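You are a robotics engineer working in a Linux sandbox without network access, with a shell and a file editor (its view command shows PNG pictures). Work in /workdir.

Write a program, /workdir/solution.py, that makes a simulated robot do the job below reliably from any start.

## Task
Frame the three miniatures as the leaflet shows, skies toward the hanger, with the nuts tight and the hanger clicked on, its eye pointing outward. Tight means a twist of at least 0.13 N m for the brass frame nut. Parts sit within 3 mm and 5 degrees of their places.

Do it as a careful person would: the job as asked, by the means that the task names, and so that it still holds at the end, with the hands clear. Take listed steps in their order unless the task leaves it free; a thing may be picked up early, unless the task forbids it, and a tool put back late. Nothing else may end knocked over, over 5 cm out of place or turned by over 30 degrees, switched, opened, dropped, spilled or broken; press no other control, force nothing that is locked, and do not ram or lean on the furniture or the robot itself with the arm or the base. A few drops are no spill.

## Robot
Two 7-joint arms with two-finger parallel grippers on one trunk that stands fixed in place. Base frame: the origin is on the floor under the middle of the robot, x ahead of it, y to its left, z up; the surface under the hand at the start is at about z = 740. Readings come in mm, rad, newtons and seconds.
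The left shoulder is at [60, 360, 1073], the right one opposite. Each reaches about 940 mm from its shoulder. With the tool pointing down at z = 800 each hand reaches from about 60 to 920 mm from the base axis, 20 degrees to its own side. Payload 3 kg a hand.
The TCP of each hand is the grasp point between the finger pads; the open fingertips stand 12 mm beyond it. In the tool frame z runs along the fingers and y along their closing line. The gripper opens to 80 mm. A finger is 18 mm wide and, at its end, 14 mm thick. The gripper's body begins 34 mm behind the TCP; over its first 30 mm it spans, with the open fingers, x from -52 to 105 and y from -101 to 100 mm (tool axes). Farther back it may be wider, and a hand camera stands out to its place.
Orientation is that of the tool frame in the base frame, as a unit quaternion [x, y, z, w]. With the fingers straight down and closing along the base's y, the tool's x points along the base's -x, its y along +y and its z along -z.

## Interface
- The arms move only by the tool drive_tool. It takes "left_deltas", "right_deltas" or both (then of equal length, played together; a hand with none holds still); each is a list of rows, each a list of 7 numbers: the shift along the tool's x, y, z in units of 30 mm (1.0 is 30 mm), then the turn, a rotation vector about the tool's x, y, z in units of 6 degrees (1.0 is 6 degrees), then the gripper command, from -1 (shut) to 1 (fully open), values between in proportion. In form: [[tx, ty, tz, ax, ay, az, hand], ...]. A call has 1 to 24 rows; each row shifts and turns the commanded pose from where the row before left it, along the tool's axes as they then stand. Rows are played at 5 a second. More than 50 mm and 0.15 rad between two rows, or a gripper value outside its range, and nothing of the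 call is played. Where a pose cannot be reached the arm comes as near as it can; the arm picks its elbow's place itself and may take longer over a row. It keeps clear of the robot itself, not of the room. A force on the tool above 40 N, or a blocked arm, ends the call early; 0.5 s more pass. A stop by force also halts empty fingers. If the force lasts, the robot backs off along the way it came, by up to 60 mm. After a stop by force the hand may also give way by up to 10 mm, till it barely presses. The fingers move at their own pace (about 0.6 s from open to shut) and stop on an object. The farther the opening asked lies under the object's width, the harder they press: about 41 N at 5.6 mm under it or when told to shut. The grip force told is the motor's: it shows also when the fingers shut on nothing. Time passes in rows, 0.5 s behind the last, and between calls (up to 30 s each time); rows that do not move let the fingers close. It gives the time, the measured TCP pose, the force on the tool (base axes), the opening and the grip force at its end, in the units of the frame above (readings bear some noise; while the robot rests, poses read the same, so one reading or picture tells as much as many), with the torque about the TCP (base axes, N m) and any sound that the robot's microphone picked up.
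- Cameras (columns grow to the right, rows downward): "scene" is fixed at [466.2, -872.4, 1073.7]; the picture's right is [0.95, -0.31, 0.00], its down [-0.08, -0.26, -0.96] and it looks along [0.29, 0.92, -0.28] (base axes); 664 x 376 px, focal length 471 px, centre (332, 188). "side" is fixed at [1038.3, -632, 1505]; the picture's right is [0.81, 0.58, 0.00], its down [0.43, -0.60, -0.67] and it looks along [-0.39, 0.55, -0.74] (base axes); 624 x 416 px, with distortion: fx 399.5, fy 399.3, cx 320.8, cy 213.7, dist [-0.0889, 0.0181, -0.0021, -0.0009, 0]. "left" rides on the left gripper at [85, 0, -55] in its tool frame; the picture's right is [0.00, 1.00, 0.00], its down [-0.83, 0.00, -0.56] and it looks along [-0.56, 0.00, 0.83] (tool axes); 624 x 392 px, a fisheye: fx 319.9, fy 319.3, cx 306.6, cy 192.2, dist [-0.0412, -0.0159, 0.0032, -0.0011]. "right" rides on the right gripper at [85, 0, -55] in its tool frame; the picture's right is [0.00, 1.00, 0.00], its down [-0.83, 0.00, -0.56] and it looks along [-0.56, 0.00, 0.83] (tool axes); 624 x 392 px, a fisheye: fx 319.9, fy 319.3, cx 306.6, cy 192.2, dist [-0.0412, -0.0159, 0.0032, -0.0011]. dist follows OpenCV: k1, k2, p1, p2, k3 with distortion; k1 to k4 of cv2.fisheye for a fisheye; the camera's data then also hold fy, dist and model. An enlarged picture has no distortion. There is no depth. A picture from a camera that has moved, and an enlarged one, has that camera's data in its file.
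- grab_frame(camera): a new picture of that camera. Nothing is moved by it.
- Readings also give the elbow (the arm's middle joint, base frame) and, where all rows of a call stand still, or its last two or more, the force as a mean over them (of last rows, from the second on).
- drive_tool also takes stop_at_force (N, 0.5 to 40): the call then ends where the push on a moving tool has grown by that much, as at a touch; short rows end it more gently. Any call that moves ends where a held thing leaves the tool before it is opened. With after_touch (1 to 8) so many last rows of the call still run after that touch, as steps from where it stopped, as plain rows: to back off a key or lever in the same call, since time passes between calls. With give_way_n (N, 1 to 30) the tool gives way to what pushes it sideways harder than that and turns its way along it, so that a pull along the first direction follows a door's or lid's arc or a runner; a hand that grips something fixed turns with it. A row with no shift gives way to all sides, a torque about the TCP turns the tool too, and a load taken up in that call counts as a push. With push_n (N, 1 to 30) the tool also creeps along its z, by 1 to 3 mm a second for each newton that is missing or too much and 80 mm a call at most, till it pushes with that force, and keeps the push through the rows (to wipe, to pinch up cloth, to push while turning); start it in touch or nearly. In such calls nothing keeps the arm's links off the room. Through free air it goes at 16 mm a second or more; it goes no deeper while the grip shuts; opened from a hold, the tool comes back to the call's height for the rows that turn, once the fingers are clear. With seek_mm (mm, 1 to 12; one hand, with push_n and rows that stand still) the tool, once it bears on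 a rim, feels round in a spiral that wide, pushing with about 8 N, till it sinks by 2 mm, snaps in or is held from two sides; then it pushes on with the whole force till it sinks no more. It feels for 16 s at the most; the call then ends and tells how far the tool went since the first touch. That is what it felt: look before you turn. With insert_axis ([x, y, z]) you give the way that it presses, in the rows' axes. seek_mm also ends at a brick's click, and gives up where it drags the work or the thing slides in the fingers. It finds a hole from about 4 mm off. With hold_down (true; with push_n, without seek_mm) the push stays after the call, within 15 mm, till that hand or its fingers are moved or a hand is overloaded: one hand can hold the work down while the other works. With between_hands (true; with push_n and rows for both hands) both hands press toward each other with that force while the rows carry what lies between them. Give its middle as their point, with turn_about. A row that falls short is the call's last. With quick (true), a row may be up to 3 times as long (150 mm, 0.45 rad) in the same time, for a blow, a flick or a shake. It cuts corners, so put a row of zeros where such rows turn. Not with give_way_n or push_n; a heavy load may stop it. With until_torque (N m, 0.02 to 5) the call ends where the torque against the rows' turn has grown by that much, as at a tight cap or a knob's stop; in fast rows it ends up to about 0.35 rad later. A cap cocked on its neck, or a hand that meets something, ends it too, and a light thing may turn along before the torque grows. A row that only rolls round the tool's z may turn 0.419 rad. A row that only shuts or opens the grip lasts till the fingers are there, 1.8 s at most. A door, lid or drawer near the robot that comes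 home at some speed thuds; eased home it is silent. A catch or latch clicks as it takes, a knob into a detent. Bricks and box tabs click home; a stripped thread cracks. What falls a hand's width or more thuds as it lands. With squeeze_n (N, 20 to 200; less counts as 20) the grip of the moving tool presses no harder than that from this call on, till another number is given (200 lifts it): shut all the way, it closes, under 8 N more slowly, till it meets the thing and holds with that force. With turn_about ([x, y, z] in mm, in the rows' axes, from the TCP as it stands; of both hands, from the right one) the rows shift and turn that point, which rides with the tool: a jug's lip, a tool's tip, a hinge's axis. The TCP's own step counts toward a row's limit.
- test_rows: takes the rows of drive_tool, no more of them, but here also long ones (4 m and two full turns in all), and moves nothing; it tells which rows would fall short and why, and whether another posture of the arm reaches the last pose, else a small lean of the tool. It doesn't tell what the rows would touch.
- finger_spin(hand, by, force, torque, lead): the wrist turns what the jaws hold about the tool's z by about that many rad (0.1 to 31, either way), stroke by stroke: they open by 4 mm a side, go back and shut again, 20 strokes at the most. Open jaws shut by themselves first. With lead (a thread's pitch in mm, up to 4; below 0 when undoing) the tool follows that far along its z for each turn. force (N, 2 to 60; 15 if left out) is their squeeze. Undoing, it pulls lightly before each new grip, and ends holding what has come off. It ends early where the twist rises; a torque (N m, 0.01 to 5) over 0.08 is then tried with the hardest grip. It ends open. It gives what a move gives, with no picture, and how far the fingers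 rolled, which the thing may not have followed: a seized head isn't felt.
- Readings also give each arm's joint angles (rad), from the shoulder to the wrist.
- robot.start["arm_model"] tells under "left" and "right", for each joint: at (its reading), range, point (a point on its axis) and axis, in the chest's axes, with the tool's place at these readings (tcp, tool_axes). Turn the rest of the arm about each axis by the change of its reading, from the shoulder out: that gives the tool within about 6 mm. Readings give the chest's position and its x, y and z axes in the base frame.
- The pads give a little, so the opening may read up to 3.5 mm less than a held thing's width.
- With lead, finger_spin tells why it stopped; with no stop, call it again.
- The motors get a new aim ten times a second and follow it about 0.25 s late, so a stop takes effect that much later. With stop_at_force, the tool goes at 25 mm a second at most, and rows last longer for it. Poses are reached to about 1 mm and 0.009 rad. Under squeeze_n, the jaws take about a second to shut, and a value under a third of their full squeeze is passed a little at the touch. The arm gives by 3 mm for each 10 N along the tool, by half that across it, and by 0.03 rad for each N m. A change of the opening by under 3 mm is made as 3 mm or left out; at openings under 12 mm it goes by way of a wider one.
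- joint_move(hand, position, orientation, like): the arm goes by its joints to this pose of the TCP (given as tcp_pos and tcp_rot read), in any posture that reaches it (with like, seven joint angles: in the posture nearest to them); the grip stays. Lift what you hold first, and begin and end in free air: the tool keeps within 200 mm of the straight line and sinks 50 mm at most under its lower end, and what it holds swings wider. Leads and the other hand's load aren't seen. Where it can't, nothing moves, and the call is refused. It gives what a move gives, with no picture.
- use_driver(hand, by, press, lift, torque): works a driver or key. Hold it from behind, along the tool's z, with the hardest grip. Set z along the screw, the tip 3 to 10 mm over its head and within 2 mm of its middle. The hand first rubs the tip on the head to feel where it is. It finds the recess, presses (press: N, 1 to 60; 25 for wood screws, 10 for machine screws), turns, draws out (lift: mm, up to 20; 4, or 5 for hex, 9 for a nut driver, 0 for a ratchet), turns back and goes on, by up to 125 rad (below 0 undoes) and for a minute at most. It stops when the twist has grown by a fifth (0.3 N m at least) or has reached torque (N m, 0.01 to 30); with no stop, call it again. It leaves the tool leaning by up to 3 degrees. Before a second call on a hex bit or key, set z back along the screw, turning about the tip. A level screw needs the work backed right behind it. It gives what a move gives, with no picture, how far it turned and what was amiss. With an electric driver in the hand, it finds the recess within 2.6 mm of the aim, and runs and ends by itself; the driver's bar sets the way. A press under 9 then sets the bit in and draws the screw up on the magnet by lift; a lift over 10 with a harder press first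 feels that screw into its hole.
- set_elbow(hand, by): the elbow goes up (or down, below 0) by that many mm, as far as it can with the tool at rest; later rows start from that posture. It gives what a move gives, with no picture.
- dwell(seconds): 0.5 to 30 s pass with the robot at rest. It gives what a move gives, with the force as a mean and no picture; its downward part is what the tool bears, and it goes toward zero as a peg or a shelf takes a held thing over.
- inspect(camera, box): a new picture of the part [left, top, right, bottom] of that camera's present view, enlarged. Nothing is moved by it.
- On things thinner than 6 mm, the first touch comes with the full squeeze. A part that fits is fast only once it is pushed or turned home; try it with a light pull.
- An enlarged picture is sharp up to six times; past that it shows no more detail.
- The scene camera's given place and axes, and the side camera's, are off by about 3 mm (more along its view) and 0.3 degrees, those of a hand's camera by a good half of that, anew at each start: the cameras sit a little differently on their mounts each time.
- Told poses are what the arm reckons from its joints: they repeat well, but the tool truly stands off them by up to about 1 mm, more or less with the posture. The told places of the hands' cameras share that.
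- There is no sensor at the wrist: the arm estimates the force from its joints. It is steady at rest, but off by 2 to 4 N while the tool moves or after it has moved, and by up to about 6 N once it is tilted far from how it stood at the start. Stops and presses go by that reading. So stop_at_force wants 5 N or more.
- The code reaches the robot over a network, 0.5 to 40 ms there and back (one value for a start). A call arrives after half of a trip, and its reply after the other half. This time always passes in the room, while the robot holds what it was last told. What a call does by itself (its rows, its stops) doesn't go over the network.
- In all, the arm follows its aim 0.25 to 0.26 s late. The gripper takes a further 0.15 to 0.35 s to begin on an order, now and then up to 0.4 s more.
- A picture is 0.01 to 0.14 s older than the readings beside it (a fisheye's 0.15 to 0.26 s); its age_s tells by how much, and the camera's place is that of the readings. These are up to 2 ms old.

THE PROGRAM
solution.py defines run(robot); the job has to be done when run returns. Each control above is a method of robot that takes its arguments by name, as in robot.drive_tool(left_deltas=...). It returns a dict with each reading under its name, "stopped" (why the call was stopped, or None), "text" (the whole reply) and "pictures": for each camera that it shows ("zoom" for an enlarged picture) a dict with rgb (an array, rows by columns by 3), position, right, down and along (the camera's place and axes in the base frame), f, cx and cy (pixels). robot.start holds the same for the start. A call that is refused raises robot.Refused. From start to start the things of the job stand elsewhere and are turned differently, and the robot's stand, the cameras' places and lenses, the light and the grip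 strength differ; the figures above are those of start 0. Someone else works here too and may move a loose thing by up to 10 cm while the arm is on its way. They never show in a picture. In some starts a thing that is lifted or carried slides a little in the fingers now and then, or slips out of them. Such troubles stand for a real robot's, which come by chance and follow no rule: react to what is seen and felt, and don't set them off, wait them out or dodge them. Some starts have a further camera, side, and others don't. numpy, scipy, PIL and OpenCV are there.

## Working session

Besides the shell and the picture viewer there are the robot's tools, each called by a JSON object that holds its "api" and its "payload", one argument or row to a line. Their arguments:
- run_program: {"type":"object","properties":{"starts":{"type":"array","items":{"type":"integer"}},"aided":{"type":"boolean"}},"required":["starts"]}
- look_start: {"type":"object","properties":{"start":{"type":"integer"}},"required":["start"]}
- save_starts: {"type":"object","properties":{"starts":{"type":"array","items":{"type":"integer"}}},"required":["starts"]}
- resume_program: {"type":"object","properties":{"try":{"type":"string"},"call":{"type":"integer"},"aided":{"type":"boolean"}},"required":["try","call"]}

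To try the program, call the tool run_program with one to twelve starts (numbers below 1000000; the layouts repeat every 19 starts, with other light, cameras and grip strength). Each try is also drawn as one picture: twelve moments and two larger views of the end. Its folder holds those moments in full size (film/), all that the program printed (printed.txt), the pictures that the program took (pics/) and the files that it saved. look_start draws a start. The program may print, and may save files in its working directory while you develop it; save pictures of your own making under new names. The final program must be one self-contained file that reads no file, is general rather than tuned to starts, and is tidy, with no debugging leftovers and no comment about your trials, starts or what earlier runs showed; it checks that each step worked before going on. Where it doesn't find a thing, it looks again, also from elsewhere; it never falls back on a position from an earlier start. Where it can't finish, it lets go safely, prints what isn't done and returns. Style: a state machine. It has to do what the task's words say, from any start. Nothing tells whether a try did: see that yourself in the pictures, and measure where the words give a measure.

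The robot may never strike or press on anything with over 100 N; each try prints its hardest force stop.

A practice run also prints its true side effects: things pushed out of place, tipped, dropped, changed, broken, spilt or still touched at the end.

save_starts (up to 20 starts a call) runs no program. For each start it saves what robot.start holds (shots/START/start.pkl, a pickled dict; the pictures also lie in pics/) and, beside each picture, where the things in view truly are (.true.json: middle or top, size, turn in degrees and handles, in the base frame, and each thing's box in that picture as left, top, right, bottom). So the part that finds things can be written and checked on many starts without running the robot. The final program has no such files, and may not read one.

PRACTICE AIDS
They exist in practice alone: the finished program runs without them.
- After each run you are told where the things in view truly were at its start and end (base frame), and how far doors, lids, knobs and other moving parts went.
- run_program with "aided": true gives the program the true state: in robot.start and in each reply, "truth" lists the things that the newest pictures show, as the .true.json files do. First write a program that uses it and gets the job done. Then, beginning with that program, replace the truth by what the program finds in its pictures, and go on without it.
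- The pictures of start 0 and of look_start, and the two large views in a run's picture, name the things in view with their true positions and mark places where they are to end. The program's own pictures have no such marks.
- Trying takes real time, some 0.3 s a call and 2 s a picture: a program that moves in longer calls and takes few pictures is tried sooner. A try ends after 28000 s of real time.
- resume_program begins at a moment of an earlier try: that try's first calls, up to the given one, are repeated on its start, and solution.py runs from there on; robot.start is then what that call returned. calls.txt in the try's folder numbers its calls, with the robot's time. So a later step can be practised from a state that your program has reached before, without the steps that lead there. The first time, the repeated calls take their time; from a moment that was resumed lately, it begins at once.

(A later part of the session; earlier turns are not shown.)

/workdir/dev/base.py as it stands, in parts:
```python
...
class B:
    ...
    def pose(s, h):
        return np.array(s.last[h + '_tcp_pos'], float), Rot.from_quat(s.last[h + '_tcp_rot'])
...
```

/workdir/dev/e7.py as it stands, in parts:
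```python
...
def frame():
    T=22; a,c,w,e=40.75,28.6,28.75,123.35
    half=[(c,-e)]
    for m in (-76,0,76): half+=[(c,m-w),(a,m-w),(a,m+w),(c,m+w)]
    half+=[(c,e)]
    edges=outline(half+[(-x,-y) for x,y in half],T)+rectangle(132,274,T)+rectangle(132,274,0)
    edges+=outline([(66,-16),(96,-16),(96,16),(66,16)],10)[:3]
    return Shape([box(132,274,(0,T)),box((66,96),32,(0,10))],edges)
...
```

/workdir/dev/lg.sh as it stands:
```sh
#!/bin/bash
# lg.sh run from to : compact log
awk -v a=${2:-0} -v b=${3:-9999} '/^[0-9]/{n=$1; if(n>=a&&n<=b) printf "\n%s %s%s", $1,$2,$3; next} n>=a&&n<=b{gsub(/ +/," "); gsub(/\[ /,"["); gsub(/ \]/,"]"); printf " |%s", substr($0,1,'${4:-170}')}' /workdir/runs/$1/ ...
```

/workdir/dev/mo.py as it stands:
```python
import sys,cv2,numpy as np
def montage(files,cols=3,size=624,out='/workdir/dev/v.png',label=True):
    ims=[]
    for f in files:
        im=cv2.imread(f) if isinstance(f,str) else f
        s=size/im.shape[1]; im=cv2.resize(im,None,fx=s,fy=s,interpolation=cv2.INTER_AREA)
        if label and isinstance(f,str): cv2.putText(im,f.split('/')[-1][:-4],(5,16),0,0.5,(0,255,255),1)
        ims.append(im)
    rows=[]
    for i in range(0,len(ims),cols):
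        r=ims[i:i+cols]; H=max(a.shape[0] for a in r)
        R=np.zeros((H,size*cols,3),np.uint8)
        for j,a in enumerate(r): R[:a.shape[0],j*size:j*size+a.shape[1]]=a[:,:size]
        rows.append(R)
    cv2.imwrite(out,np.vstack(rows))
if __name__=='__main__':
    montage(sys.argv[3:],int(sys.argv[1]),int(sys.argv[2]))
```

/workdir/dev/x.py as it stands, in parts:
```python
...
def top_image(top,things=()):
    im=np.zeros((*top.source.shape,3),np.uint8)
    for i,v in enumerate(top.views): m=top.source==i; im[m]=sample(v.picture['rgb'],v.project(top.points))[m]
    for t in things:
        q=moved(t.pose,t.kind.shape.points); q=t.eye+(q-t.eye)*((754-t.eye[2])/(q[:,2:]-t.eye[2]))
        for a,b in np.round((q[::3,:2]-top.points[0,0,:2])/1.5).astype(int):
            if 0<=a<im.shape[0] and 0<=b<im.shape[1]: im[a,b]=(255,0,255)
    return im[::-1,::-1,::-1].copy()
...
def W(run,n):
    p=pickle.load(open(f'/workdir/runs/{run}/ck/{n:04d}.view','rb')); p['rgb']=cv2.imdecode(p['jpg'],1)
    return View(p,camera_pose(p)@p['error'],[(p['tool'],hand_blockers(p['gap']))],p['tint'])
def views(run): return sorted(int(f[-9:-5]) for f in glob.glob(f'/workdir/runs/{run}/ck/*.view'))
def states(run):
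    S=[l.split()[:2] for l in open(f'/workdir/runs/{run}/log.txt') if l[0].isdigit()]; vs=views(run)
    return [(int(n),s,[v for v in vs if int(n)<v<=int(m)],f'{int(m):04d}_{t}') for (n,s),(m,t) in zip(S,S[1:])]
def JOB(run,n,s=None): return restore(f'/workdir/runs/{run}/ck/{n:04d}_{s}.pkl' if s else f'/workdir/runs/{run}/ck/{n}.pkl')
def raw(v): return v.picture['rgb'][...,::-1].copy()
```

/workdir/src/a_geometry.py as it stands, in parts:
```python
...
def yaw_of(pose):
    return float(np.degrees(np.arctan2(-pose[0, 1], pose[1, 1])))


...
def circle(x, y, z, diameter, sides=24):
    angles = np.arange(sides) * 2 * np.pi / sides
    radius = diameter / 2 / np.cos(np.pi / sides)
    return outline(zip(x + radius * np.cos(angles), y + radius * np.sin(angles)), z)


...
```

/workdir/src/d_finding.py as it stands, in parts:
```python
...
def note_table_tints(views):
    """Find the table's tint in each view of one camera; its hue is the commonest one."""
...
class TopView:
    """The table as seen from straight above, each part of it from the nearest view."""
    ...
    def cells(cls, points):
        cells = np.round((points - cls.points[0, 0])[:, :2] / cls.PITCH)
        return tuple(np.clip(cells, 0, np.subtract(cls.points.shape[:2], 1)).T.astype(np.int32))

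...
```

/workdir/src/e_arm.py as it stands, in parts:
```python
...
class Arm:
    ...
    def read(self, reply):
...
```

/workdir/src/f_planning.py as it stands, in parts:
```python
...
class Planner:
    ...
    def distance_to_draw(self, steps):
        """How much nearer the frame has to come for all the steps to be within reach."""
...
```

```bash
cd /workdir && for d in runs/016_*; do echo "== $d"; grep -n "SETBACK" $d/log.txt | cut -c1-130 | head -14; done
```

```text
== runs/016_start38
219:   SETBACK the bar is not where it was seen
238:   SETBACK the fingers did not close on the bar
246:   SETBACK the bar is not where it was seen
295:   SETBACK the fingers landed on something beside the bar
306:   SETBACK the fingers landed on something beside the bar
317:   SETBACK the fingers landed on something beside the bar
328:   SETBACK the fingers landed on something beside the bar
339:   SETBACK the fingers landed on something beside the bar
376:   SETBACK the bar is not where it was seen
387:   SETBACK the fingers landed on something beside the bar
398:   SETBACK the fingers landed on something beside the bar
409:   SETBACK the fingers did not close on the bar
463:   SETBACK the bar is not where it was seen
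471:   SETBACK the bar is not where it was seen
== runs/016_start39
244:   SETBACK the bar slipped out of the fingers
257:   SETBACK the bar slipped out of the fingers
387:   SETBACK the fingers landed on something beside the rail
== runs/016_start41
== runs/016_start43
== runs/016_start45
34:   SETBACK the blue miniature slipped out of the fingers
58:   SETBACK the blue miniature is not where it was seen
63:   SETBACK no blue miniature is to be seen
68:   SETBACK the work makes no headway
79:   SETBACK the fingers landed on something beside the blue miniature
102:   SETBACK no hand can get at the blue miniature
107:   SETBACK no blue miniature is to be seen
116:   SETBACK the work makes no headway
119:   SETBACK the frame is not to be seen
135:   SETBACK the blue miniature is not where it was seen
== runs/016_start47
53:   SETBACK the orange miniature slipped out of the fingers
238:   SETBACK the fingers landed on something beside the frame
249:   SETBACK the fingers landed on something beside the frame
260:   SETBACK the fingers landed on something beside the frame
268:   SETBACK the frame is not where it was seen
279:   SETBACK the fingers landed on something beside the frame
290:   SETBACK the fingers landed on something beside the frame
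298:   SETBACK the frame is not where it was seen
303:   SETBACK the work makes no headway
314:   SETBACK the fingers landed on something beside the frame
322:   SETBACK the frame is not where it was seen
== runs/016_start48
73:   SETBACK the work makes no headway
76:   SETBACK the frame is not to be seen
79:   SETBACK the frame is not to be seen
94:   SETBACK the frame is not where it was seen
97:   SETBACK the frame is not to be seen
100:   SETBACK the frame is not to be seen
103:   SETBACK the frame is not to be seen
106:   SETBACK the frame is not to be seen
109:   SETBACK the frame is not to be seen
112:   SETBACK the frame is not to be seen
== runs/016_start51
15:   SETBACK the pink miniature slipped out of the fingers
20:   SETBACK no hand can get at the pink miniature
31:   SETBACK the fingers landed on something beside the pink miniature
36:   SETBACK no hand can get at the pink miniature
41:   SETBACK no hand can get at the pink miniature
46:   SETBACK no hand can get at the pink miniature
51:   SETBACK no hand can get at the pink miniature
56:   SETBACK the work makes no headway
61:   SETBACK no hand can get at the pink miniature
66:   SETBACK no hand can get at the pink miniature
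== runs/016_start54
91:   SETBACK the spacer slipped out of the fingers
99:   SETBACK the spacer is not where it was seen
107:   SETBACK the spacer is not where it was seen
115:   SETBACK the spacer is not where it was seen
130:   SETBACK the fingers did not close on the spacer
138:   SETBACK the spacer is not where it was seen
143:   SETBACK the work makes no headway
151:   SETBACK the spacer is not where it was seen
159:   SETBACK the spacer is not where it was seen
167:   SETBACK the spacer is not where it was seen
== runs/016_start55
244:   SETBACK the fingers landed on something beside the frame
255:   SETBACK the fingers landed on something beside the frame
266:   SETBACK the fingers landed on something beside the frame
== runs/016_start56
250:   SETBACK the fingers landed on something beside the frame
271:   SETBACK the frame is not where it was seen
278:   SETBACK something lies where the bar was to be put
286:   SETBACK the frame is not where it was seen
310:   SETBACK the fingers landed on something beside the frame
321:   SETBACK the fingers landed on something beside the frame
334:   SETBACK the right arm fell short of its goal (out of reach)
337:   SETBACK the right arm fell short of its goal (out of reach)
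339:   SETBACK the right arm fell short of its goal (out of reach)
341:   SETBACK the right arm fell short of its goal (out of reach)
== runs/016_start91
409:   SETBACK the hanger is not where it was seen
```

```bash
cd /workdir && for s in 39 45 47 51 54; do echo "== $s"; grep -n -B4 -A2 "left the tool" runs/016_start$s/log_calls.txt | cut -c1-330; done
```

```text
== 39
221-268 drive_tool right [406.5, -327.9, 775.8] [1.9, 1.8, 0.1] [-0.08, 0.2, -0.23] 38.2 
222-269 drive_tool right [406.5, -328.0, 762.1] [-0.7, 1.4, -1.7] [-0.11, -0.09, -0.15] 38.2 
223-270 drive_tool right [406.6, -328.0, 761.1] [-1.2, -0.4, 0.0] [0.11, -0.18, -0.15] 38.2 
224-271 drive_tool right [406.6, -328.0, 761.0] [-1.2, -0.5, 0.0] [0.12, -0.17, -0.14] 25.2 
225:272 drive_tool right [406.3, -328.2, 791.4] [0.8, 0.3, -0.8] [-0.17, -0.06, -0.22] 0.0 stopped in row 6 (right hand): the held thing left the tool; the commanded pose is now the measured one
226-273 drive_tool right [406.4, -328.2, 791.4] [0.6, 0.4, -1.0] [-0.17, -0.07, -0.22] 6.1 
227-274 drive_tool right [406.2, -328.2, 820.7] [0.0, -0.4, 0.4] [-0.04, -0.15, -0.35] 6.1 
--
242-298 drive_tool right [406.7, -331.9, 775.5] [0.5, 1.5, -0.2] [0.03, -0.12, -0.02] 37.8 
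243-299 drive_tool right [406.6, -331.7, 760.4] [0.0, 0.6, 1.5] [0.1, -0.17, -0.12] 37.8 
244-300 drive_tool right [406.6, -331.7, 760.4] [-0.1, 0.9, 1.3] [0.07, -0.17, -0.12] 25.2 
245-301 drive_tool right [406.3, -331.8, 790.6] [1.6, 1.3, -2.6] [-0.01, 0.02, -0.16] 25.2 
246:302 drive_tool right [459.7, -226.7, 830.3] [0.3, 0.9, 0.0] [0.08, -0.09, -0.24] 0.0 stopped in row 6 (right hand): the held thing left the tool; the commanded pose is now the measured one
247-303 drive_tool right [459.4, -226.5, 830.4] [0.3, 2.1, -2.0] [0.05, -0.07, -0.19] 6.1 
248-304 drive_tool right [459.1, -226.6, 859.8] [0.1, 0.9, 1.1] [0.12, -0.04, -0.27] 6.1 
== 45
30-44 drive_tool left [714.6, 272.4, 780.1] [-0.6, 1.2, -1.3] [-0.06, -0.13, 0.01] 67.7 
31-45 drive_tool left [714.7, 272.4, 766.1] [-0.6, 0.4, -2.2] [0.05, -0.22, 0.27] 67.7 
32-46 drive_tool left [714.7, 272.4, 766.1] [-0.6, 0.3, -2.2] [0.05, -0.22, 0.27] 54.7 
33-47 drive_tool left [714.3, 272.3, 796.0] [1.2, 0.8, -1.9] [-0.12, 0.14, -0.2] 54.7 
34:48 drive_tool left [759.1, 106.4, 829.0] [0.0, 1.2, -1.1] [-0.37, -0.05, 0.0] 0.0 stopped in row 7 (left hand): the held thing left the tool; the commanded pose is now the measured one
35-49 drive_tool left [759.3, 106.7, 829.3] [0.1, 0.8, -0.9] [-0.34, -0.03, -0.06] 6.0 
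36-50 drive_tool left [759.3, 106.6, 858.8] [1.4, 1.1, -1.6] [-0.14, 0.25, 0.05] 6.0 
== 47
47-64 drive_tool left [667.7, 455.9, 766.4] [1.0, 0.3, 1.4] [-0.11, 0.15, 0.05] 67.7 
48-65 drive_tool left [667.6, 455.8, 765.5] [0.7, 0.5, 0.8] [-0.16, 0.14, -0.03] 67.7 
49-66 drive_tool left [667.5, 456.0, 764.8] [1.9, -0.8, 1.4] [-0.02, 0.19, 0.0] 54.7 
50-67 drive_tool left [666.8, 455.6, 794.9] [-1.4, -1.3, -1.4] [0.26, -0.12, -0.13] 54.7 
51:68 drive_tool left [708.8, 263.4, 829.7] [0.3, 0.8, 0.8] [-0.03, 0.08, -0.06] 0.0 stopped in row 9 (left hand): the held thing left the tool; the commanded pose is now the measured one
52-69 drive_tool left [708.7, 263.8, 829.8] [1.1, -0.4, 0.3] [0.06, 0.1, -0.07] 6.1 
53-70 drive_tool left [708.9, 263.8, 859.5] [-1.6, -0.3, -1.3] [0.15, -0.09, -0.14] 6.1 
== 51
16-27 drive_tool left [564.5, 509.1, 779.4] [-0.1, 0.7, 0.0] [-0.18, 0.18, -0.06] 68.0 
17-28 drive_tool left [564.5, 509.3, 764.4] [-0.9, 1.0, 0.3] [-0.18, -0.02, -0.01] 68.0 
18-29 drive_tool left [564.5, 509.3, 764.4] [-0.8, 0.9, 0.3] [-0.18, 0.0, -0.01] 54.7 
19-30 drive_tool left [563.9, 508.8, 794.8] [-1.2, 0.9, -2.0] [-0.12, -0.11, -0.08] 54.7 
20:31 drive_tool left [624.6, 274.2, 810.7] [-0.8, 0.1, -2.6] [-0.03, -0.07, -0.15] 0.0 stopped in row 12 (left hand): the held thing left the tool; the commanded pose is now the measured one
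21-32 drive_tool left [624.6, 274.2, 810.7] [-0.7, 0.2, -2.6] [-0.04, -0.06, -0.16] 6.1 
22-33 drive_tool left [624.5, 274.4, 840.5] [-0.8, 1.0, -1.6] [0.01, 0.0, -0.21] 6.1 
== 54
88-111 drive_tool left [401.7, 423.2, 779.3] [0.7, 0.2, 2.1] [-0.11, 0.08, 0.03] 62.7 
89-112 drive_tool left [401.9, 423.4, 764.0] [2.2, 0.3, 0.5] [-0.12, 0.24, 0.04] 62.7 
90-113 drive_tool left [401.8, 423.3, 764.0] [2.3, 0.2, 0.5] [-0.1, 0.24, 0.06] 54.8 
91-114 drive_tool left [401.2, 422.6, 794.0] [0.5, 1.6, -0.2] [-0.17, 0.1, -0.06] 54.8 
92:115 drive_tool left [592.7, 88.6, 813.8] [-0.1, 0.4, 1.2] [-0.09, 0.07, 0.04] 0.0 stopped in row 16 (left hand): the held thing left the tool; the commanded pose is now the measured one
93-116 drive_tool left [592.5, 88.7, 813.6] [-0.2, 0.9, 1.2] [-0.13, 0.07, 0.02] 5.9 
94-117 drive_tool left [592.8, 88.3, 843.3] [0.2, 0.2, 0.1] [-0.02, 0.08, 0.01] 5.9 
```

```bash
cd /workdir && ls runs/016_start51 runs/016_start51/film | head -40; sed -n 1,60p runs/016_start51/calls.txt | cut -c1-160 | sed -n 28,45p
```

```text
runs/016_start51:
calls.txt
ck
film
film.png
log.txt
log_calls.txt
pics
printed.txt
solution.py

runs/016_start51/film:
00_0s.png
01_17s.png
02_54s.png
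03_71s.png
04_87s.png
05_123s.png
06_168s.png
07_219s.png
08_295s.png
09_365s.png
10_467s.png
11_541s.png
28 61.2 s drive_tool
29 63.0 s drive_tool
30 64.7 s drive_tool
31 67.7 s drive_tool
32 68.8 s drive_tool
33 70.6 s drive_tool
34 73.1 s drive_tool
35 73.1 s grab_frame
36 75.8 s drive_tool
37 75.8 s grab_frame
38 78.5 s drive_tool
39 78.5 s grab_frame
40 81.2 s drive_tool
41 81.2 s grab_frame
42 83.2 s drive_tool
43 87.2 s drive_tool
44 87.2 s grab_frame
45 89.7 s drive_tool
```

```bash
cd /workdir && export OMP_NUM_THREADS=1; for s in 51 54 45; do echo "== $s"; dev/lg.sh 016_start$s $( [ $s = 51 ] && echo 31 110 || ([ $s = 54 ] && echo 114 230 || echo 47 200) ) 110 | cut -c1-260 | head -24; done; python3 - <<'E'
exec(open('dev/x.py').read())
for s in (51,54,45): print(s,[(n,st,v) for n,st,v,_ in states(f'016_start{s}') if v and st!='survey'][:22])
E
```

```text
== 51
33 survey[0] | survey 0.89 ('fram', 624, 199, 743, 0, 0.89) ('rail', 490, 219, 738, 86, 1.09) ('rail', 412, 188, 737, 94, 1.
51 plan[0] | SETBACK no hand can get at the pink miniature
52 survey[0] | survey 0.94 ('fram', 624, 199, 743, 0, 0.94) ('rail', 412, 190, 739, 94, 1.11) ('rail', 490, 219, 739, 86, 1.
70 plan[0] | pick left pink miniature [681.44 586.04 760.49] -90.02 0.0 582.77 0.8
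70 look[0] | examine pink miniature 0.73 [3.87 -8.09 -0.26] [673.35 582.18 747.33] 0.29
72 grasp[0] | settle 1 [-0.14 0.02 -0.46] 0.0 | grasp 68.0 [0.66 0.32 6.74] stopped in row 5 (le | SETBACK the fingers landed on something beside the pink miniature
77 survey[0] | survey 0.94 ('fram', 624, 199, 743, 0, 0.94) ('rail', 412, 190, 740, 94, 1.12) ('rail', 491, 219, 738, 86, 1.
96 plan[0] | SETBACK no hand can get at the pink miniature
97 survey[0] | survey 0.9 ('fram', 624, 199, 743, 0, 0.9) ('rail', 490, 218, 738, 86, 1.1) ('rail', 412, 189, 739, 94, 1.04)
== 54
114 align[4] | SETBACK the spacer slipped out of the fingers
117 survey[4] | survey 0.9 ('fram', 591, 89, 743, 6, 0.9) ('rail', 390, 120, 741, 89, 1.12) ('rail', 446, 96, 741, -90, 1.05)
135 plan[4] | pick left spacer [573.96 318.5 762.24] -89.89 0.0 439.81 0.8
135 look[4] | examine spacer 0.57 [-2. 6.84 -0.97] [567.12 316.5 748.67] 0.24 | SETBACK the spacer is not where it was seen
138 survey[4] | survey 0.91 ('fram', 592, 89, 743, 6, 0.91) ('rail', 446, 95, 739, 89, 1.08) ('rail', 390, 119, 741, 89, 1.03
156 plan[4] | pick left spacer [622.14 496.46 759.68] -90.04 0.0 501.6 0.8
156 look[4] | examine spacer 0.55 [4.45 -4.32 18.56] [626.46 500.91 765.64] 12.06 | SETBACK the spacer is not where it was seen
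159 survey[4] | survey 0.87 ('fram', 592, 89, 743, 6, 0.87) ('rail', 390, 119, 740, 89, 1.05) ('rail', 447, 95, 740, 89, 1.03
177 plan[4] | pick left spacer [517.96 317.33 763.03] -90.32 0.0 385.71 0.8
177 look[4] | examine spacer 0.52 [-0.39 -0.44 -1.6] [518.4 316.94 748.83] 0.51 | SETBACK the spacer is not where it was seen
180 survey[4] | survey 0.9 ('fram', 591, 90, 743, 6, 0.9) ('rail', 390, 120, 741, -91, 1.11) ('rail', 446, 96, 741, -90, 1.07
198 plan[4] | pick left spacer [405.53 442.06 758.93] -89.28 0.0 287.57 0.8
198 look[4] | examine spacer 0.62 [0.98 -1.62 4.43] [407.14 443.06 750.76] 9.25
201 plan[4] | pick left spacer [409.16 442.91 763.19] -89.75 9.25 317.14 0.8
201 look[4] | examine spacer 0.63 [2.01 1.86 5.72] [406.22 444.99 756.72] 10.7
203 grasp[4] | settle 0 [-0.26 0.26 -0.5] 0.14 | grasp 68.0 [-0.36 0.66 -0.2]  | SETBACK the fingers did not close on the spacer
209 survey[4] | survey 0.9 ('fram', 592, 89, 743, 6, 0.9) ('rail', 446, 95, 740, 90, 1.12) ('rail', 390, 119, 741, 89, 1.05) 
228 plan[4] | pick left spacer [573.11 497.81 758.06] -90.04 0.0 456.0 0.8
228 look[4] | examine spacer 0.59 [4.89 -1.69 3.89] [574.81 502.7 749.35] 0.99 | SETBACK the spacer is not where it was seen
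== 45
47 align[1] | SETBACK the blue miniature slipped out of the fingers
50 survey[1] | survey 0.58 ('fram', 751, 48, 737, 0, 0.58) ('rail', 586, 32, 739, -93, 1.03) ('rail', 646, 59, 739, 91, 1.01
69 plan[1] | pick left blue miniature [751.57 187.63 762.72] 0.21 0.0 633.14 0.8
69 look[1] | examine blue miniature 0.68 [-0.41 7.38 14.82] [751.13 195.01 764.64] 12.38
71 plan[1] | pick left blue miniature [751.11 197.78 777.24] 0.09 12.38 620.3 0.8
71 look[1] | examine blue miniature 0.74 [12.69 -2.54 -24.03] [763.87 187.4 741.73] 2.19
73 plan[1] | pick left blue miniature [763.9 186.91 754.62] 0.17 2.19 648.74 0.8
73 look[1] | examine blue miniature 0.66 [-8.54 7.93 20.36] [755.36 194.52 762.39] 10.84
75 plan[1] | pick left blue miniature [755.33 196.94 775.06] 0.07 10.84 625.53 0.8
75 look[1] | examine blue miniature 0.74 [9.97 -4.27 -15.81] [765.37 187.37 747.69] 3.86
77 plan[1] | pick left blue miniature [765.3 186.5 760.56] 0.19 3.86 649.17 0.8
77 look[1] | examine blue miniature 0.59 [-1.41 6.75 5.04] [763.91 193.76 753.17] 18.67 | SETBACK the blue miniature is not where it was seen
80 survey[1] | survey 0.17 ('fram', 750, 88, 742, 0, 0.17) ('rail', 647, 58, 738, 91, 1.04) ('rail', 586, 31, 738, 87, 0.99)
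98 plan[1] | SETBACK no blue miniature is to be seen
99 survey[1] | survey 0.77 ('fram', 774, 49, 743, 0, 0.77) ('rail', 586, 32, 739, 87, 1.02) ('rail', 647, 59, 739, 91, 0.99)
117 plan[1] | SETBACK the work makes no headway
118 survey[1] | survey 0.57 ('fram', 752, 47, 737, 0, 0.57) ('rail', 586, 32, 739, 87, 1.04) ('rail', 647, 58, 739, -89, 0.99
136 plan[1] | pick left blue miniature [750.36 187.55 762.26] -179.58 0.0 632.08 0.8
136 look[1] | examine blue miniature 0.74 [-11.75 8.17 10.98] [738.55 195.63 760.34] 0.33
139 grasp[1] | settle 1 [-0.03 0.07 0.11] -0.21 | grasp 68.0 [0.47 -0.23 2.91] stopped in row 6 (le | SETBACK the fingers landed on something beside the blue miniature
144 survey[1] | survey 0.23 ('fram', 750, 89, 742, 0, 0.23) ('rail', 647, 58, 739, 91, 1.06) ('rail', 586, 31, 738, 87, 1.0) 
164 plan[1] | pick left blue miniature [749.25 198.52 764.29] 0.2 8.0 603.82 0.8
164 look[1] | examine blue miniature 0.72 [2.8 -1.72 16.04] [753.2 196.81 766.64] 18.17
166 plan[1] | pick left blue miniature [751.4 201.17 779.92] 0.13 21.64 582.9 0.8
51 [(0, 'prepare', [2, 4]), (22, 'look', [24]), (70, 'look', [72])]
54 [(0, 'prepare', [2, 4]), (22, 'look', [24]), (31, 'align', [33]), (44, 'check', [46]), (46, 'look', [48]), (54, 'align', [56]), (62, 'check', [64]), (64, 'look', [66]), (73, 'align', [75]), (86, 'check', [88]), (88, 'look', [90]), (96, 'align', [98]), (105, 'check', [107]), (107, 'look', [109]), (135, 'look', [137]), (156, 'look', [158]), (177, 'look', [179]), (198, 'look', [201]), (201, 'look', [203]), (228, 'look', [230]), (268, 'look', [270]), (289, 'look', [291])]
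45 [(0, 'prepare', [2, 4]), (22, 'look', [24]), (30, 'align', [32]), (38, 'check', [40]), (40, 'look', [42]), (69, 'look', [71]), (71, 'look', [73]), (73, 'look', [75]), (75, 'look', [77]), (77, 'look', [79]), (136, 'look', [139]), (164, 'look', [166]), (166, 'look', [168]), (168, 'look', [171]), (220, 'look', [224]), (263, 'look', [265]), (265, 'look', [267]), (267, 'look', [270])]
```

```bash
cd /workdir && export OMP_NUM_THREADS=1; python3 - <<'E'
exec(open('dev/x.py').read())
print(views('016_start51')[:12],views('016_start54')[12:24],views('016_start45')[5:16])
ims=[]
for r,n in (('016_start51',35),('016_start51',37),('016_start54',119),('016_start54',121),('016_start45',54),('016_start45',71),('016_start45',73),('016_start45',166)):
    try: ims.append(raw(W(r,n)))
    except Exception as e: print(r,n,e)
montage(ims,2,(780,490))
E
```

```text
[2, 4, 6, 8, 10, 12, 15, 17, 19, 21, 24, 35] [46, 48, 56, 64, 66, 75, 88, 90, 98, 107, 109, 119] [12, 15, 17, 19, 21, 24, 32, 40, 42, 52, 54]Traceback (most recent call last):
  File "<stdin>", line 7, in <module>
  File "/workdir/dev/mo.py", line 6, in montage
    s=size/im.shape[1]; im=cv2.resize(im,None,fx=s,fy=s,interpolation=cv2.INTER_AREA)
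      ~~~~^~~~~~~~~~~~
TypeError: unsupported operand type(s) for /: 'tuple' and 'int'
```

View /workdir/dev/v.png

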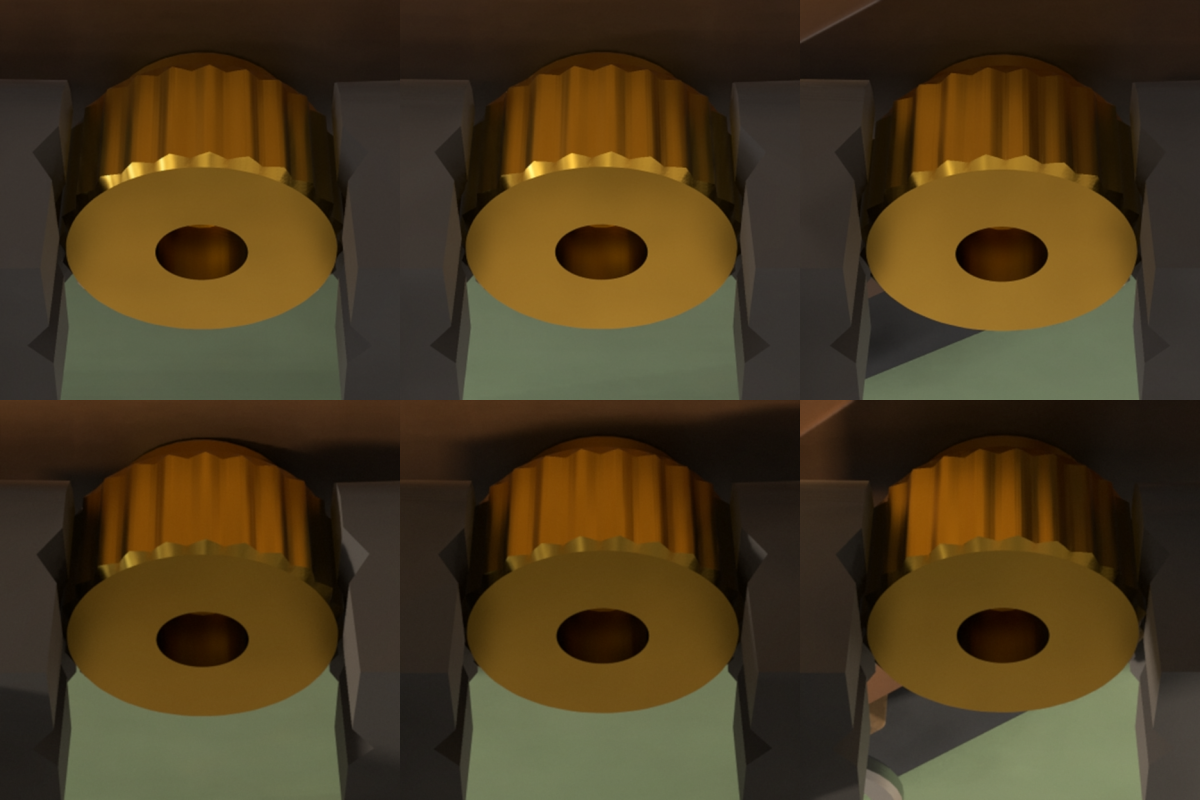

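```bash
cd /workdir && export OMP_NUM_THREADS=1; python3 - <<'E'
exec(open('dev/x.py').read())
ims=[]
for r,n in (('016_start51',35),('016_start51',37),('016_start54',119),('016_start54',121),('016_start45',54),('016_start45',71),('016_start45',73),('016_start45',166)):
    try: ims.append(raw(W(r,n)))
    except Exception as e: print(r,n,e)
montage(ims,3,600)
E
```

```text
(no output)
```

View /workdir/dev/v.png

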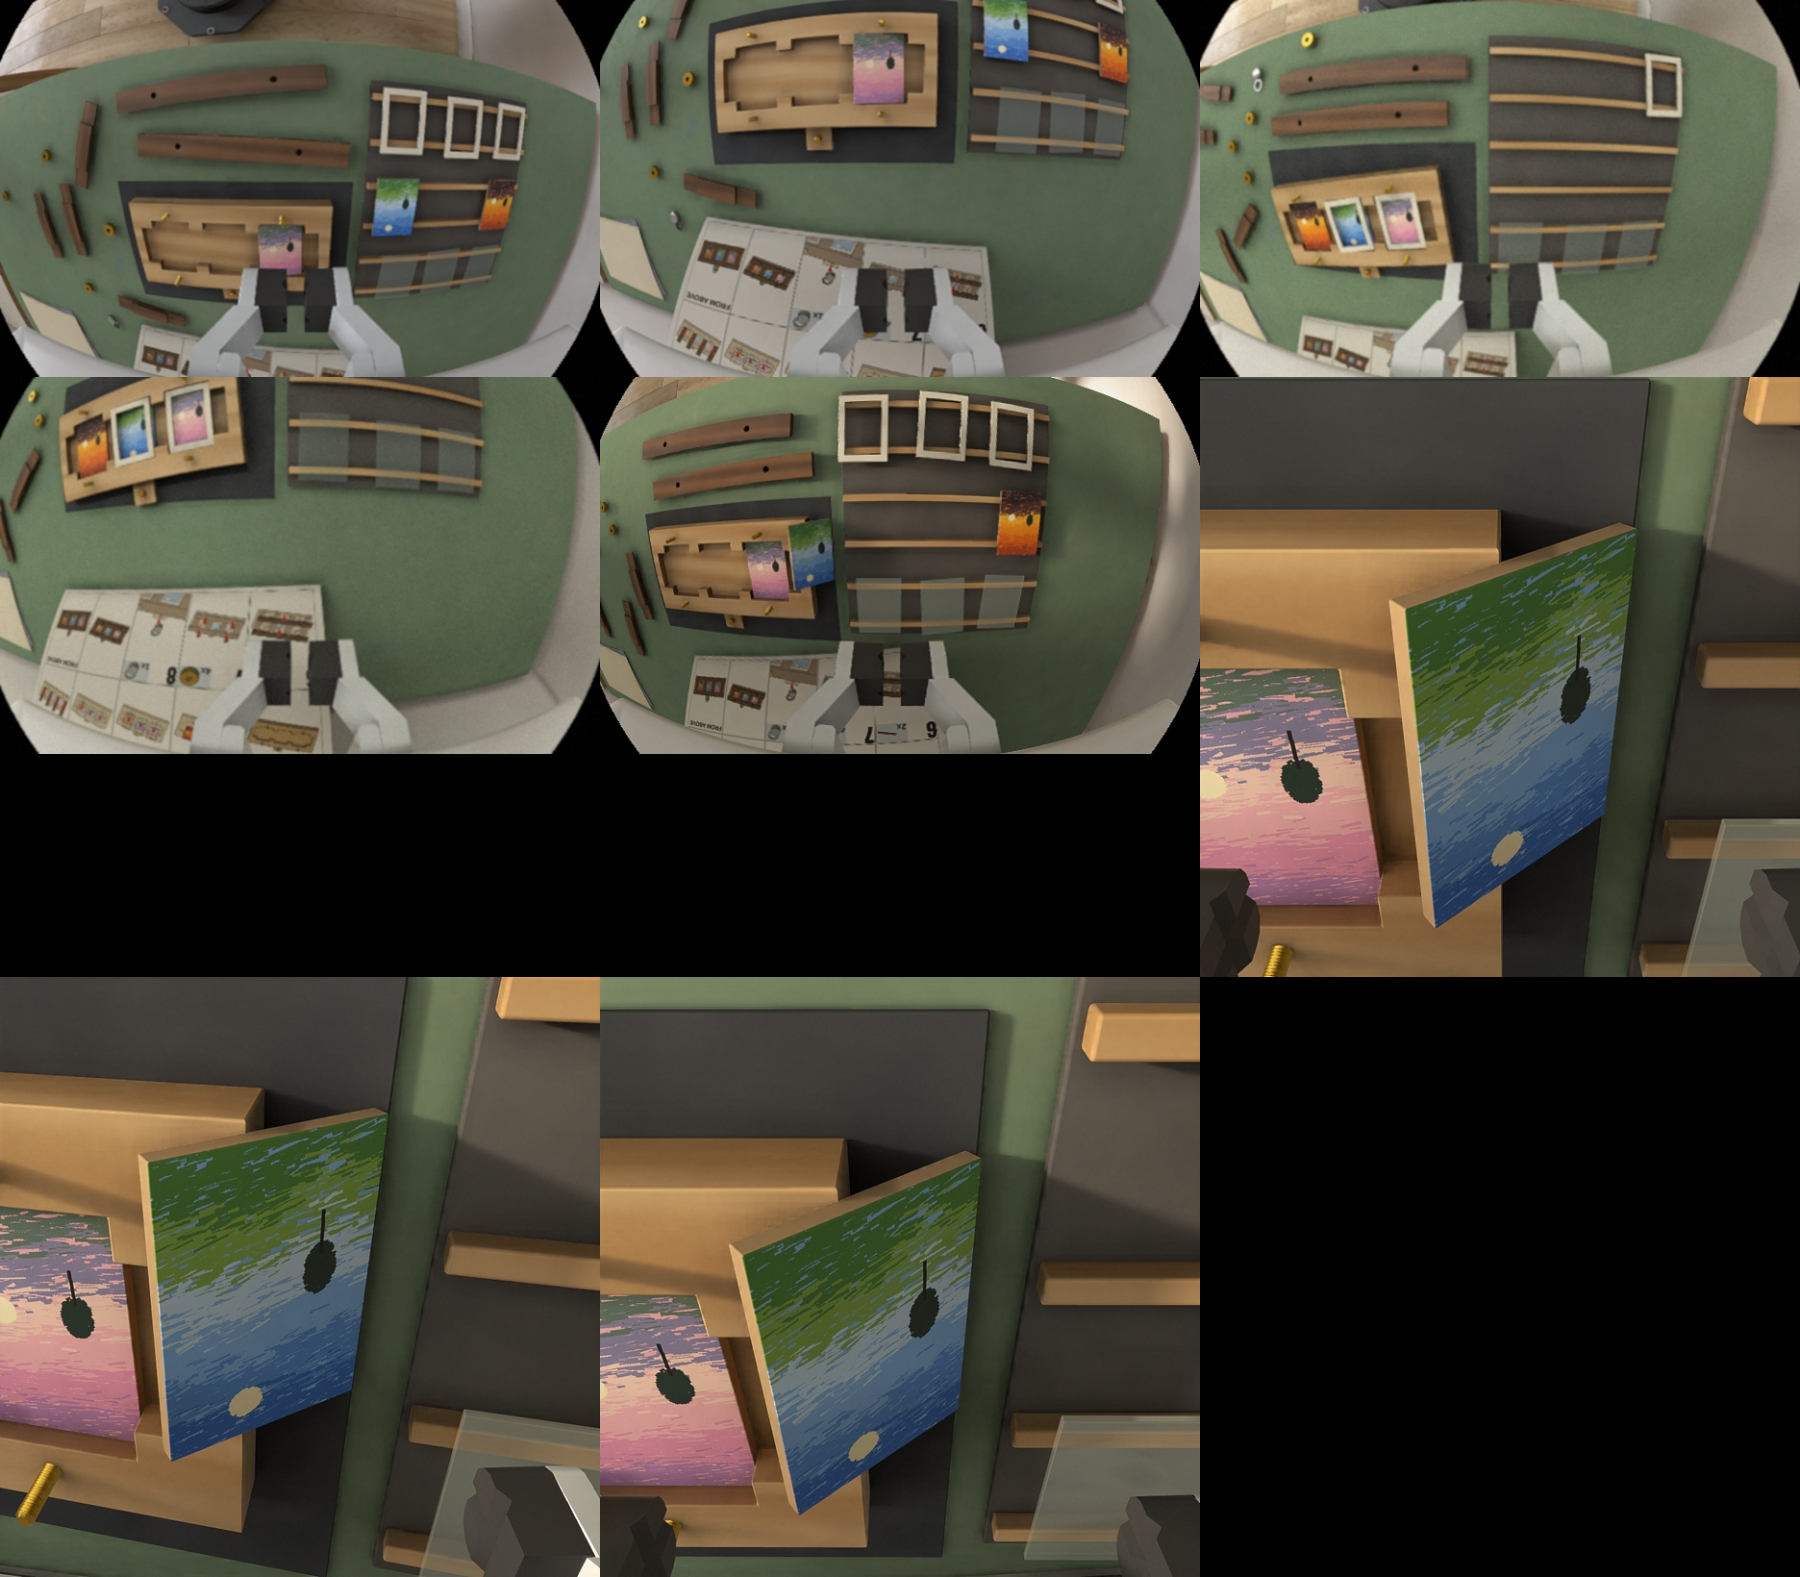

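```bash
cd /workdir && for s in 47 56 55 48 38; do echo "== $s"; grep -E "^[0-9]+ (draw_frame|set_down)|pick .* (frame|rail)|pick .*-2.5$|set_down \[|grasp .*stopped" runs/016_start$s/log.txt | cut -c1-110 | tr -s ' ' | head -16; done
```

```text
== 47
 pick left frame [777.68 212.15 770.01] -6.69 0.26 650.73 0.8
 grasp 25.5 [ 0.5 -0.12 5.99] stopped in row 6 (le
 pick left frame [775.65 211.95 769.57] 173.68 0.0 649.71 0.8
 grasp 25.5 [0.39 0.02 5.14] stopped in row 6 (le
 pick right frame [748.17 -47.88 770.34] -6.61 0.0 674.39 0.8
 grasp 20.5 [-0.25 0.13 15.19] stopped in row 3 (ri
 pick left frame [747.82 215.49 769.05] -6.74 0.0 622.15 0.8
 pick right frame [746.51 -46.35 768.97] 173.61 0.0 673.72 0.8
 grasp 20.5 [-0.09 0.18 14.97] stopped in row 3 (ri
 pick left frame [778.12 211.29 770.16] -6.62 0.0 652.15 0.8
 grasp 25.5 [ 0.59 -0.27 6.17] stopped in row 6 (le
 pick left frame [748.4 215.59 768.28] -6.82 0.0 622.81 0.8
 pick left frame [777.87 211.16 770.11] 173.39 0.0 651.94 0.8
 grasp 25.5 [ 0.09 -0.06 3.09] stopped in row 6 (le
 pick left frame [748.26 215.31 768.7 ] -6.71 0.0 622.67 0.8
== 56
 pick left frame [712.51 179.43 769.35] 0.06 0.11 596.77 0.8
 grasp 25.5 [0.11 0.29 5.53] stopped in row 5 (le
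336 set_down [12] t=625 real=745
 set_down [ 544. -138. 740.] 12.06
392 set_down [12] t=762 real=958
 set_down [ 712. -264. 740.] 0.15
 pick right frame [713.7 -80.53 769.31] 0.17 0.32 629.27 0.8
 grasp 20.5 [ 0.96 -0. 15.89] stopped in row 3 (ri
 pick right frame [711.9 -80.51 770.92] 179.94 0.0 628.46 0.8
 grasp 20.5 [ 0.53 -0.8 14.49] stopped in row 3 (ri
 set_down [ 628. -138. 740.] 2.15
== 55
 pick left frame [725.41 155.61 768.88] -0.65 0.31 614.85 0.8
 grasp 25.5 [ 0.45 -0.36 5.8 ] stopped in row 6 (le
 pick right frame [ 722.48 -104.41 769.3 ] -0.61 0.0 629.67 0.8
 grasp 20.5 [ 0.52 0.53 15.17] stopped in row 3 (ri
 pick right frame [ 721.41 -105.41 770.19] 179.09 0.0 628.2 0.8
 grasp 20.5 [ 0.44 0.37 15.5 ] stopped in row 3 (ri
 pick left frame [725.49 155.37 768.83] 179.35 0.0 616.01 0.8
366 draw_frame [12] t=679 real=775
 pick right rail [513.91 13.98 754.67] 90.19 0.0 512.45 0.8
 pick left rail [453.95 -0.68 755.82] -91.13 0.0 459.6 0.8
615 set_down [19] t=1686 real=1927
 set_down [544. -96. 740.] -0.26
== 48
 pick left frame [753.71 199.58 770.49] 11.8 0.0 631.27 0.8
29 draw_frame [0] t=70 real=142
 pick right rail [592.89 53.43 754.62] 88.83 0.0 596.9 0.8
43 set_down [0] t=105 real=198
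 set_down [ 558. -236. 740.] 0.56
 pick left frame [713.32 200.93 769.32] 13.25 0.15 592.28 0.8
58 draw_frame [0] t=151 real=252
 pick right rail [527.99 54.46 754.69] 89.99 0.0 548.5 0.8
72 set_down [0] t=186 real=294
 set_down [ 670. -446. 740.] 0.26
 pick left frame [643.53 200.25 769.02] 14.58 0.13 525.73 0.8
87 draw_frame [0] t=237 real=383
103 set_down [0] t=274 real=414
 set_down [ 488. -110. 740.] 1.08
 pick left frame [568.5 200.97 768.14] 15.73 0.87 452.86 0.8
118 draw_frame [0] t=318 real=484
== 38
 pick left frame [762.9 130.36 769.32] 0.13 0.14 657.92 0.8
71 draw_frame [2] t=129 real=151
 pick right rail [643.1 20.16 754.5 ] 85.23 0.0 618.08 0.8
84 set_down [2] t=156 real=186
 set_down [ 712. -194. 740.] 0.12
 pick right frame [ 750.73 -129.42 769.1 ] 1.61 0.17 646.87 0.8
99 draw_frame [2] t=182 real=206
 grasp 29.5 [0.31 0.07 8.32] stopped in row 5 (le
 grasp 38 [ 0.23 -0.03 8.75] stopped in row 5 (le
 grasp 80.0 [0.82 0.48 4.29] stopped in row 3 (ri
 grasp 38 [ 0.9 -0.15 9.6 ] stopped in row 5 (ri
 grasp 38 [ 1.22 0.16 10.62] stopped in row 4 (ri
508 set_down [11] t=1150 real=1430
 set_down [ 712. -362. 740.] 0.91
 pick left bar [619.79 -18.42 753.37] -89.51 8.0 584.44 -2.5
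 grasp 29.5 [ 0.73 -0.68 8.26] stopped in row 5 (le
```

```bash
cd /workdir && export OMP_NUM_THREADS=1; python3 - <<'E'
exec(open('dev/x.py').read())
ims=[]
for s in (47,56,48,38):
    r=f'016_start{s}'; vs=views(r)[2:10]; V8=[W(r,n) for n in vs]; note_table_tints(V8[:4]); note_table_tints(V8[4:])
    top=TopView(V8); im=top_image(top)
    st=states(r); J=JOB(r,st[1][3]); P=J.planner
    for x,y,z in J.scene.leaflet[::2]:
        a,b=top.cells(np.array([[x,y,z]])); cv2.circle(im,(im.shape[1]-1-int(b[0]),im.shape[0]-1-int(a[0])),1,(0,0,255),-1)
    ims.append(im)
    print(s,J.scene.frame.pose[:3,3],yaw_of(J.scene.frame.pose),[a.shoulder for a in J.arms],[(k.name[:3],P.distance_to_draw([(k,q)])) for k,q in J.steps])
montage(ims,2,900)
E
```

```text
47 [774.34  80.16 743.16] -6.598519188704445 [array([  60.27,  359.89, 1073.  ]), array([  60.13, -360.11, 1073.  ])] [('pin', 0), ('blu', 0), ('ora', 0), ('spa', 0), ('spa', 0), ('spa', 0), ('pan', 0), ('pan', 0), ('pan', 0), ('bar', 0), ('bar', 0), ('bar', 0), ('bar', 0), ('rai', 47), ('rai', 0), ('nut', 37), ('nut', 0), ('nut', 0), ('nut', 77), ('han', 87)]
56 [723.25  49.35 742.59] -0.015316280134423002 [array([  60.17,  360.09, 1073.  ]), array([  60.03, -359.91, 1073.  ])] [('pin', 0), ('blu', 0), ('ora', 0), ('spa', 0), ('spa', 0), ('spa', 0), ('pan', 0), ('pan', 0), ('pan', 0), ('bar', 0), ('bar', 0), ('bar', 0), ('bar', 0), ('rai', 0), ('rai', 0), ('nut', 0), ('nut', 0), ('nut', 0), ('nut', 22), ('han', 47)]
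48 [768.59  69.68 743.09] -168.1957019739743 [array([  60.07,  360.19, 1073.1 ]), array([  59.93, -359.81, 1073.1 ])] [('pin', 187), ('blu', 0), ('ora', 0), ('spa', 187), ('spa', 0), ('spa', 0), ('pan', 187), ('pan', 0), ('pan', 0), ('bar', 162), ('bar', 142), ('bar', 0), ('bar', 0), ('rai', 0), ('rai', 32), ('nut', 187), ('nut', 0), ('nut', 287), ('nut', 0), ('han', 97)]
38 [774.53  -0.11 743.2 ] -0.017956391742484867 [array([  60.27,  359.99, 1072.8 ]), array([  60.13, -360.01, 1072.8 ])] [('pin', 0), ('blu', 0), ('ora', 0), ('spa', 0), ('spa', 0), ('spa', 0), ('pan', 0), ('pan', 0), ('pan', 0), ('bar', 0), ('bar', 0), ('bar', 0), ('bar', 0), ('rai', 77), ('rai', 0), ('nut', 52), ('nut', 0), ('nut', 0), ('nut', 52), ('han', 122)]
```

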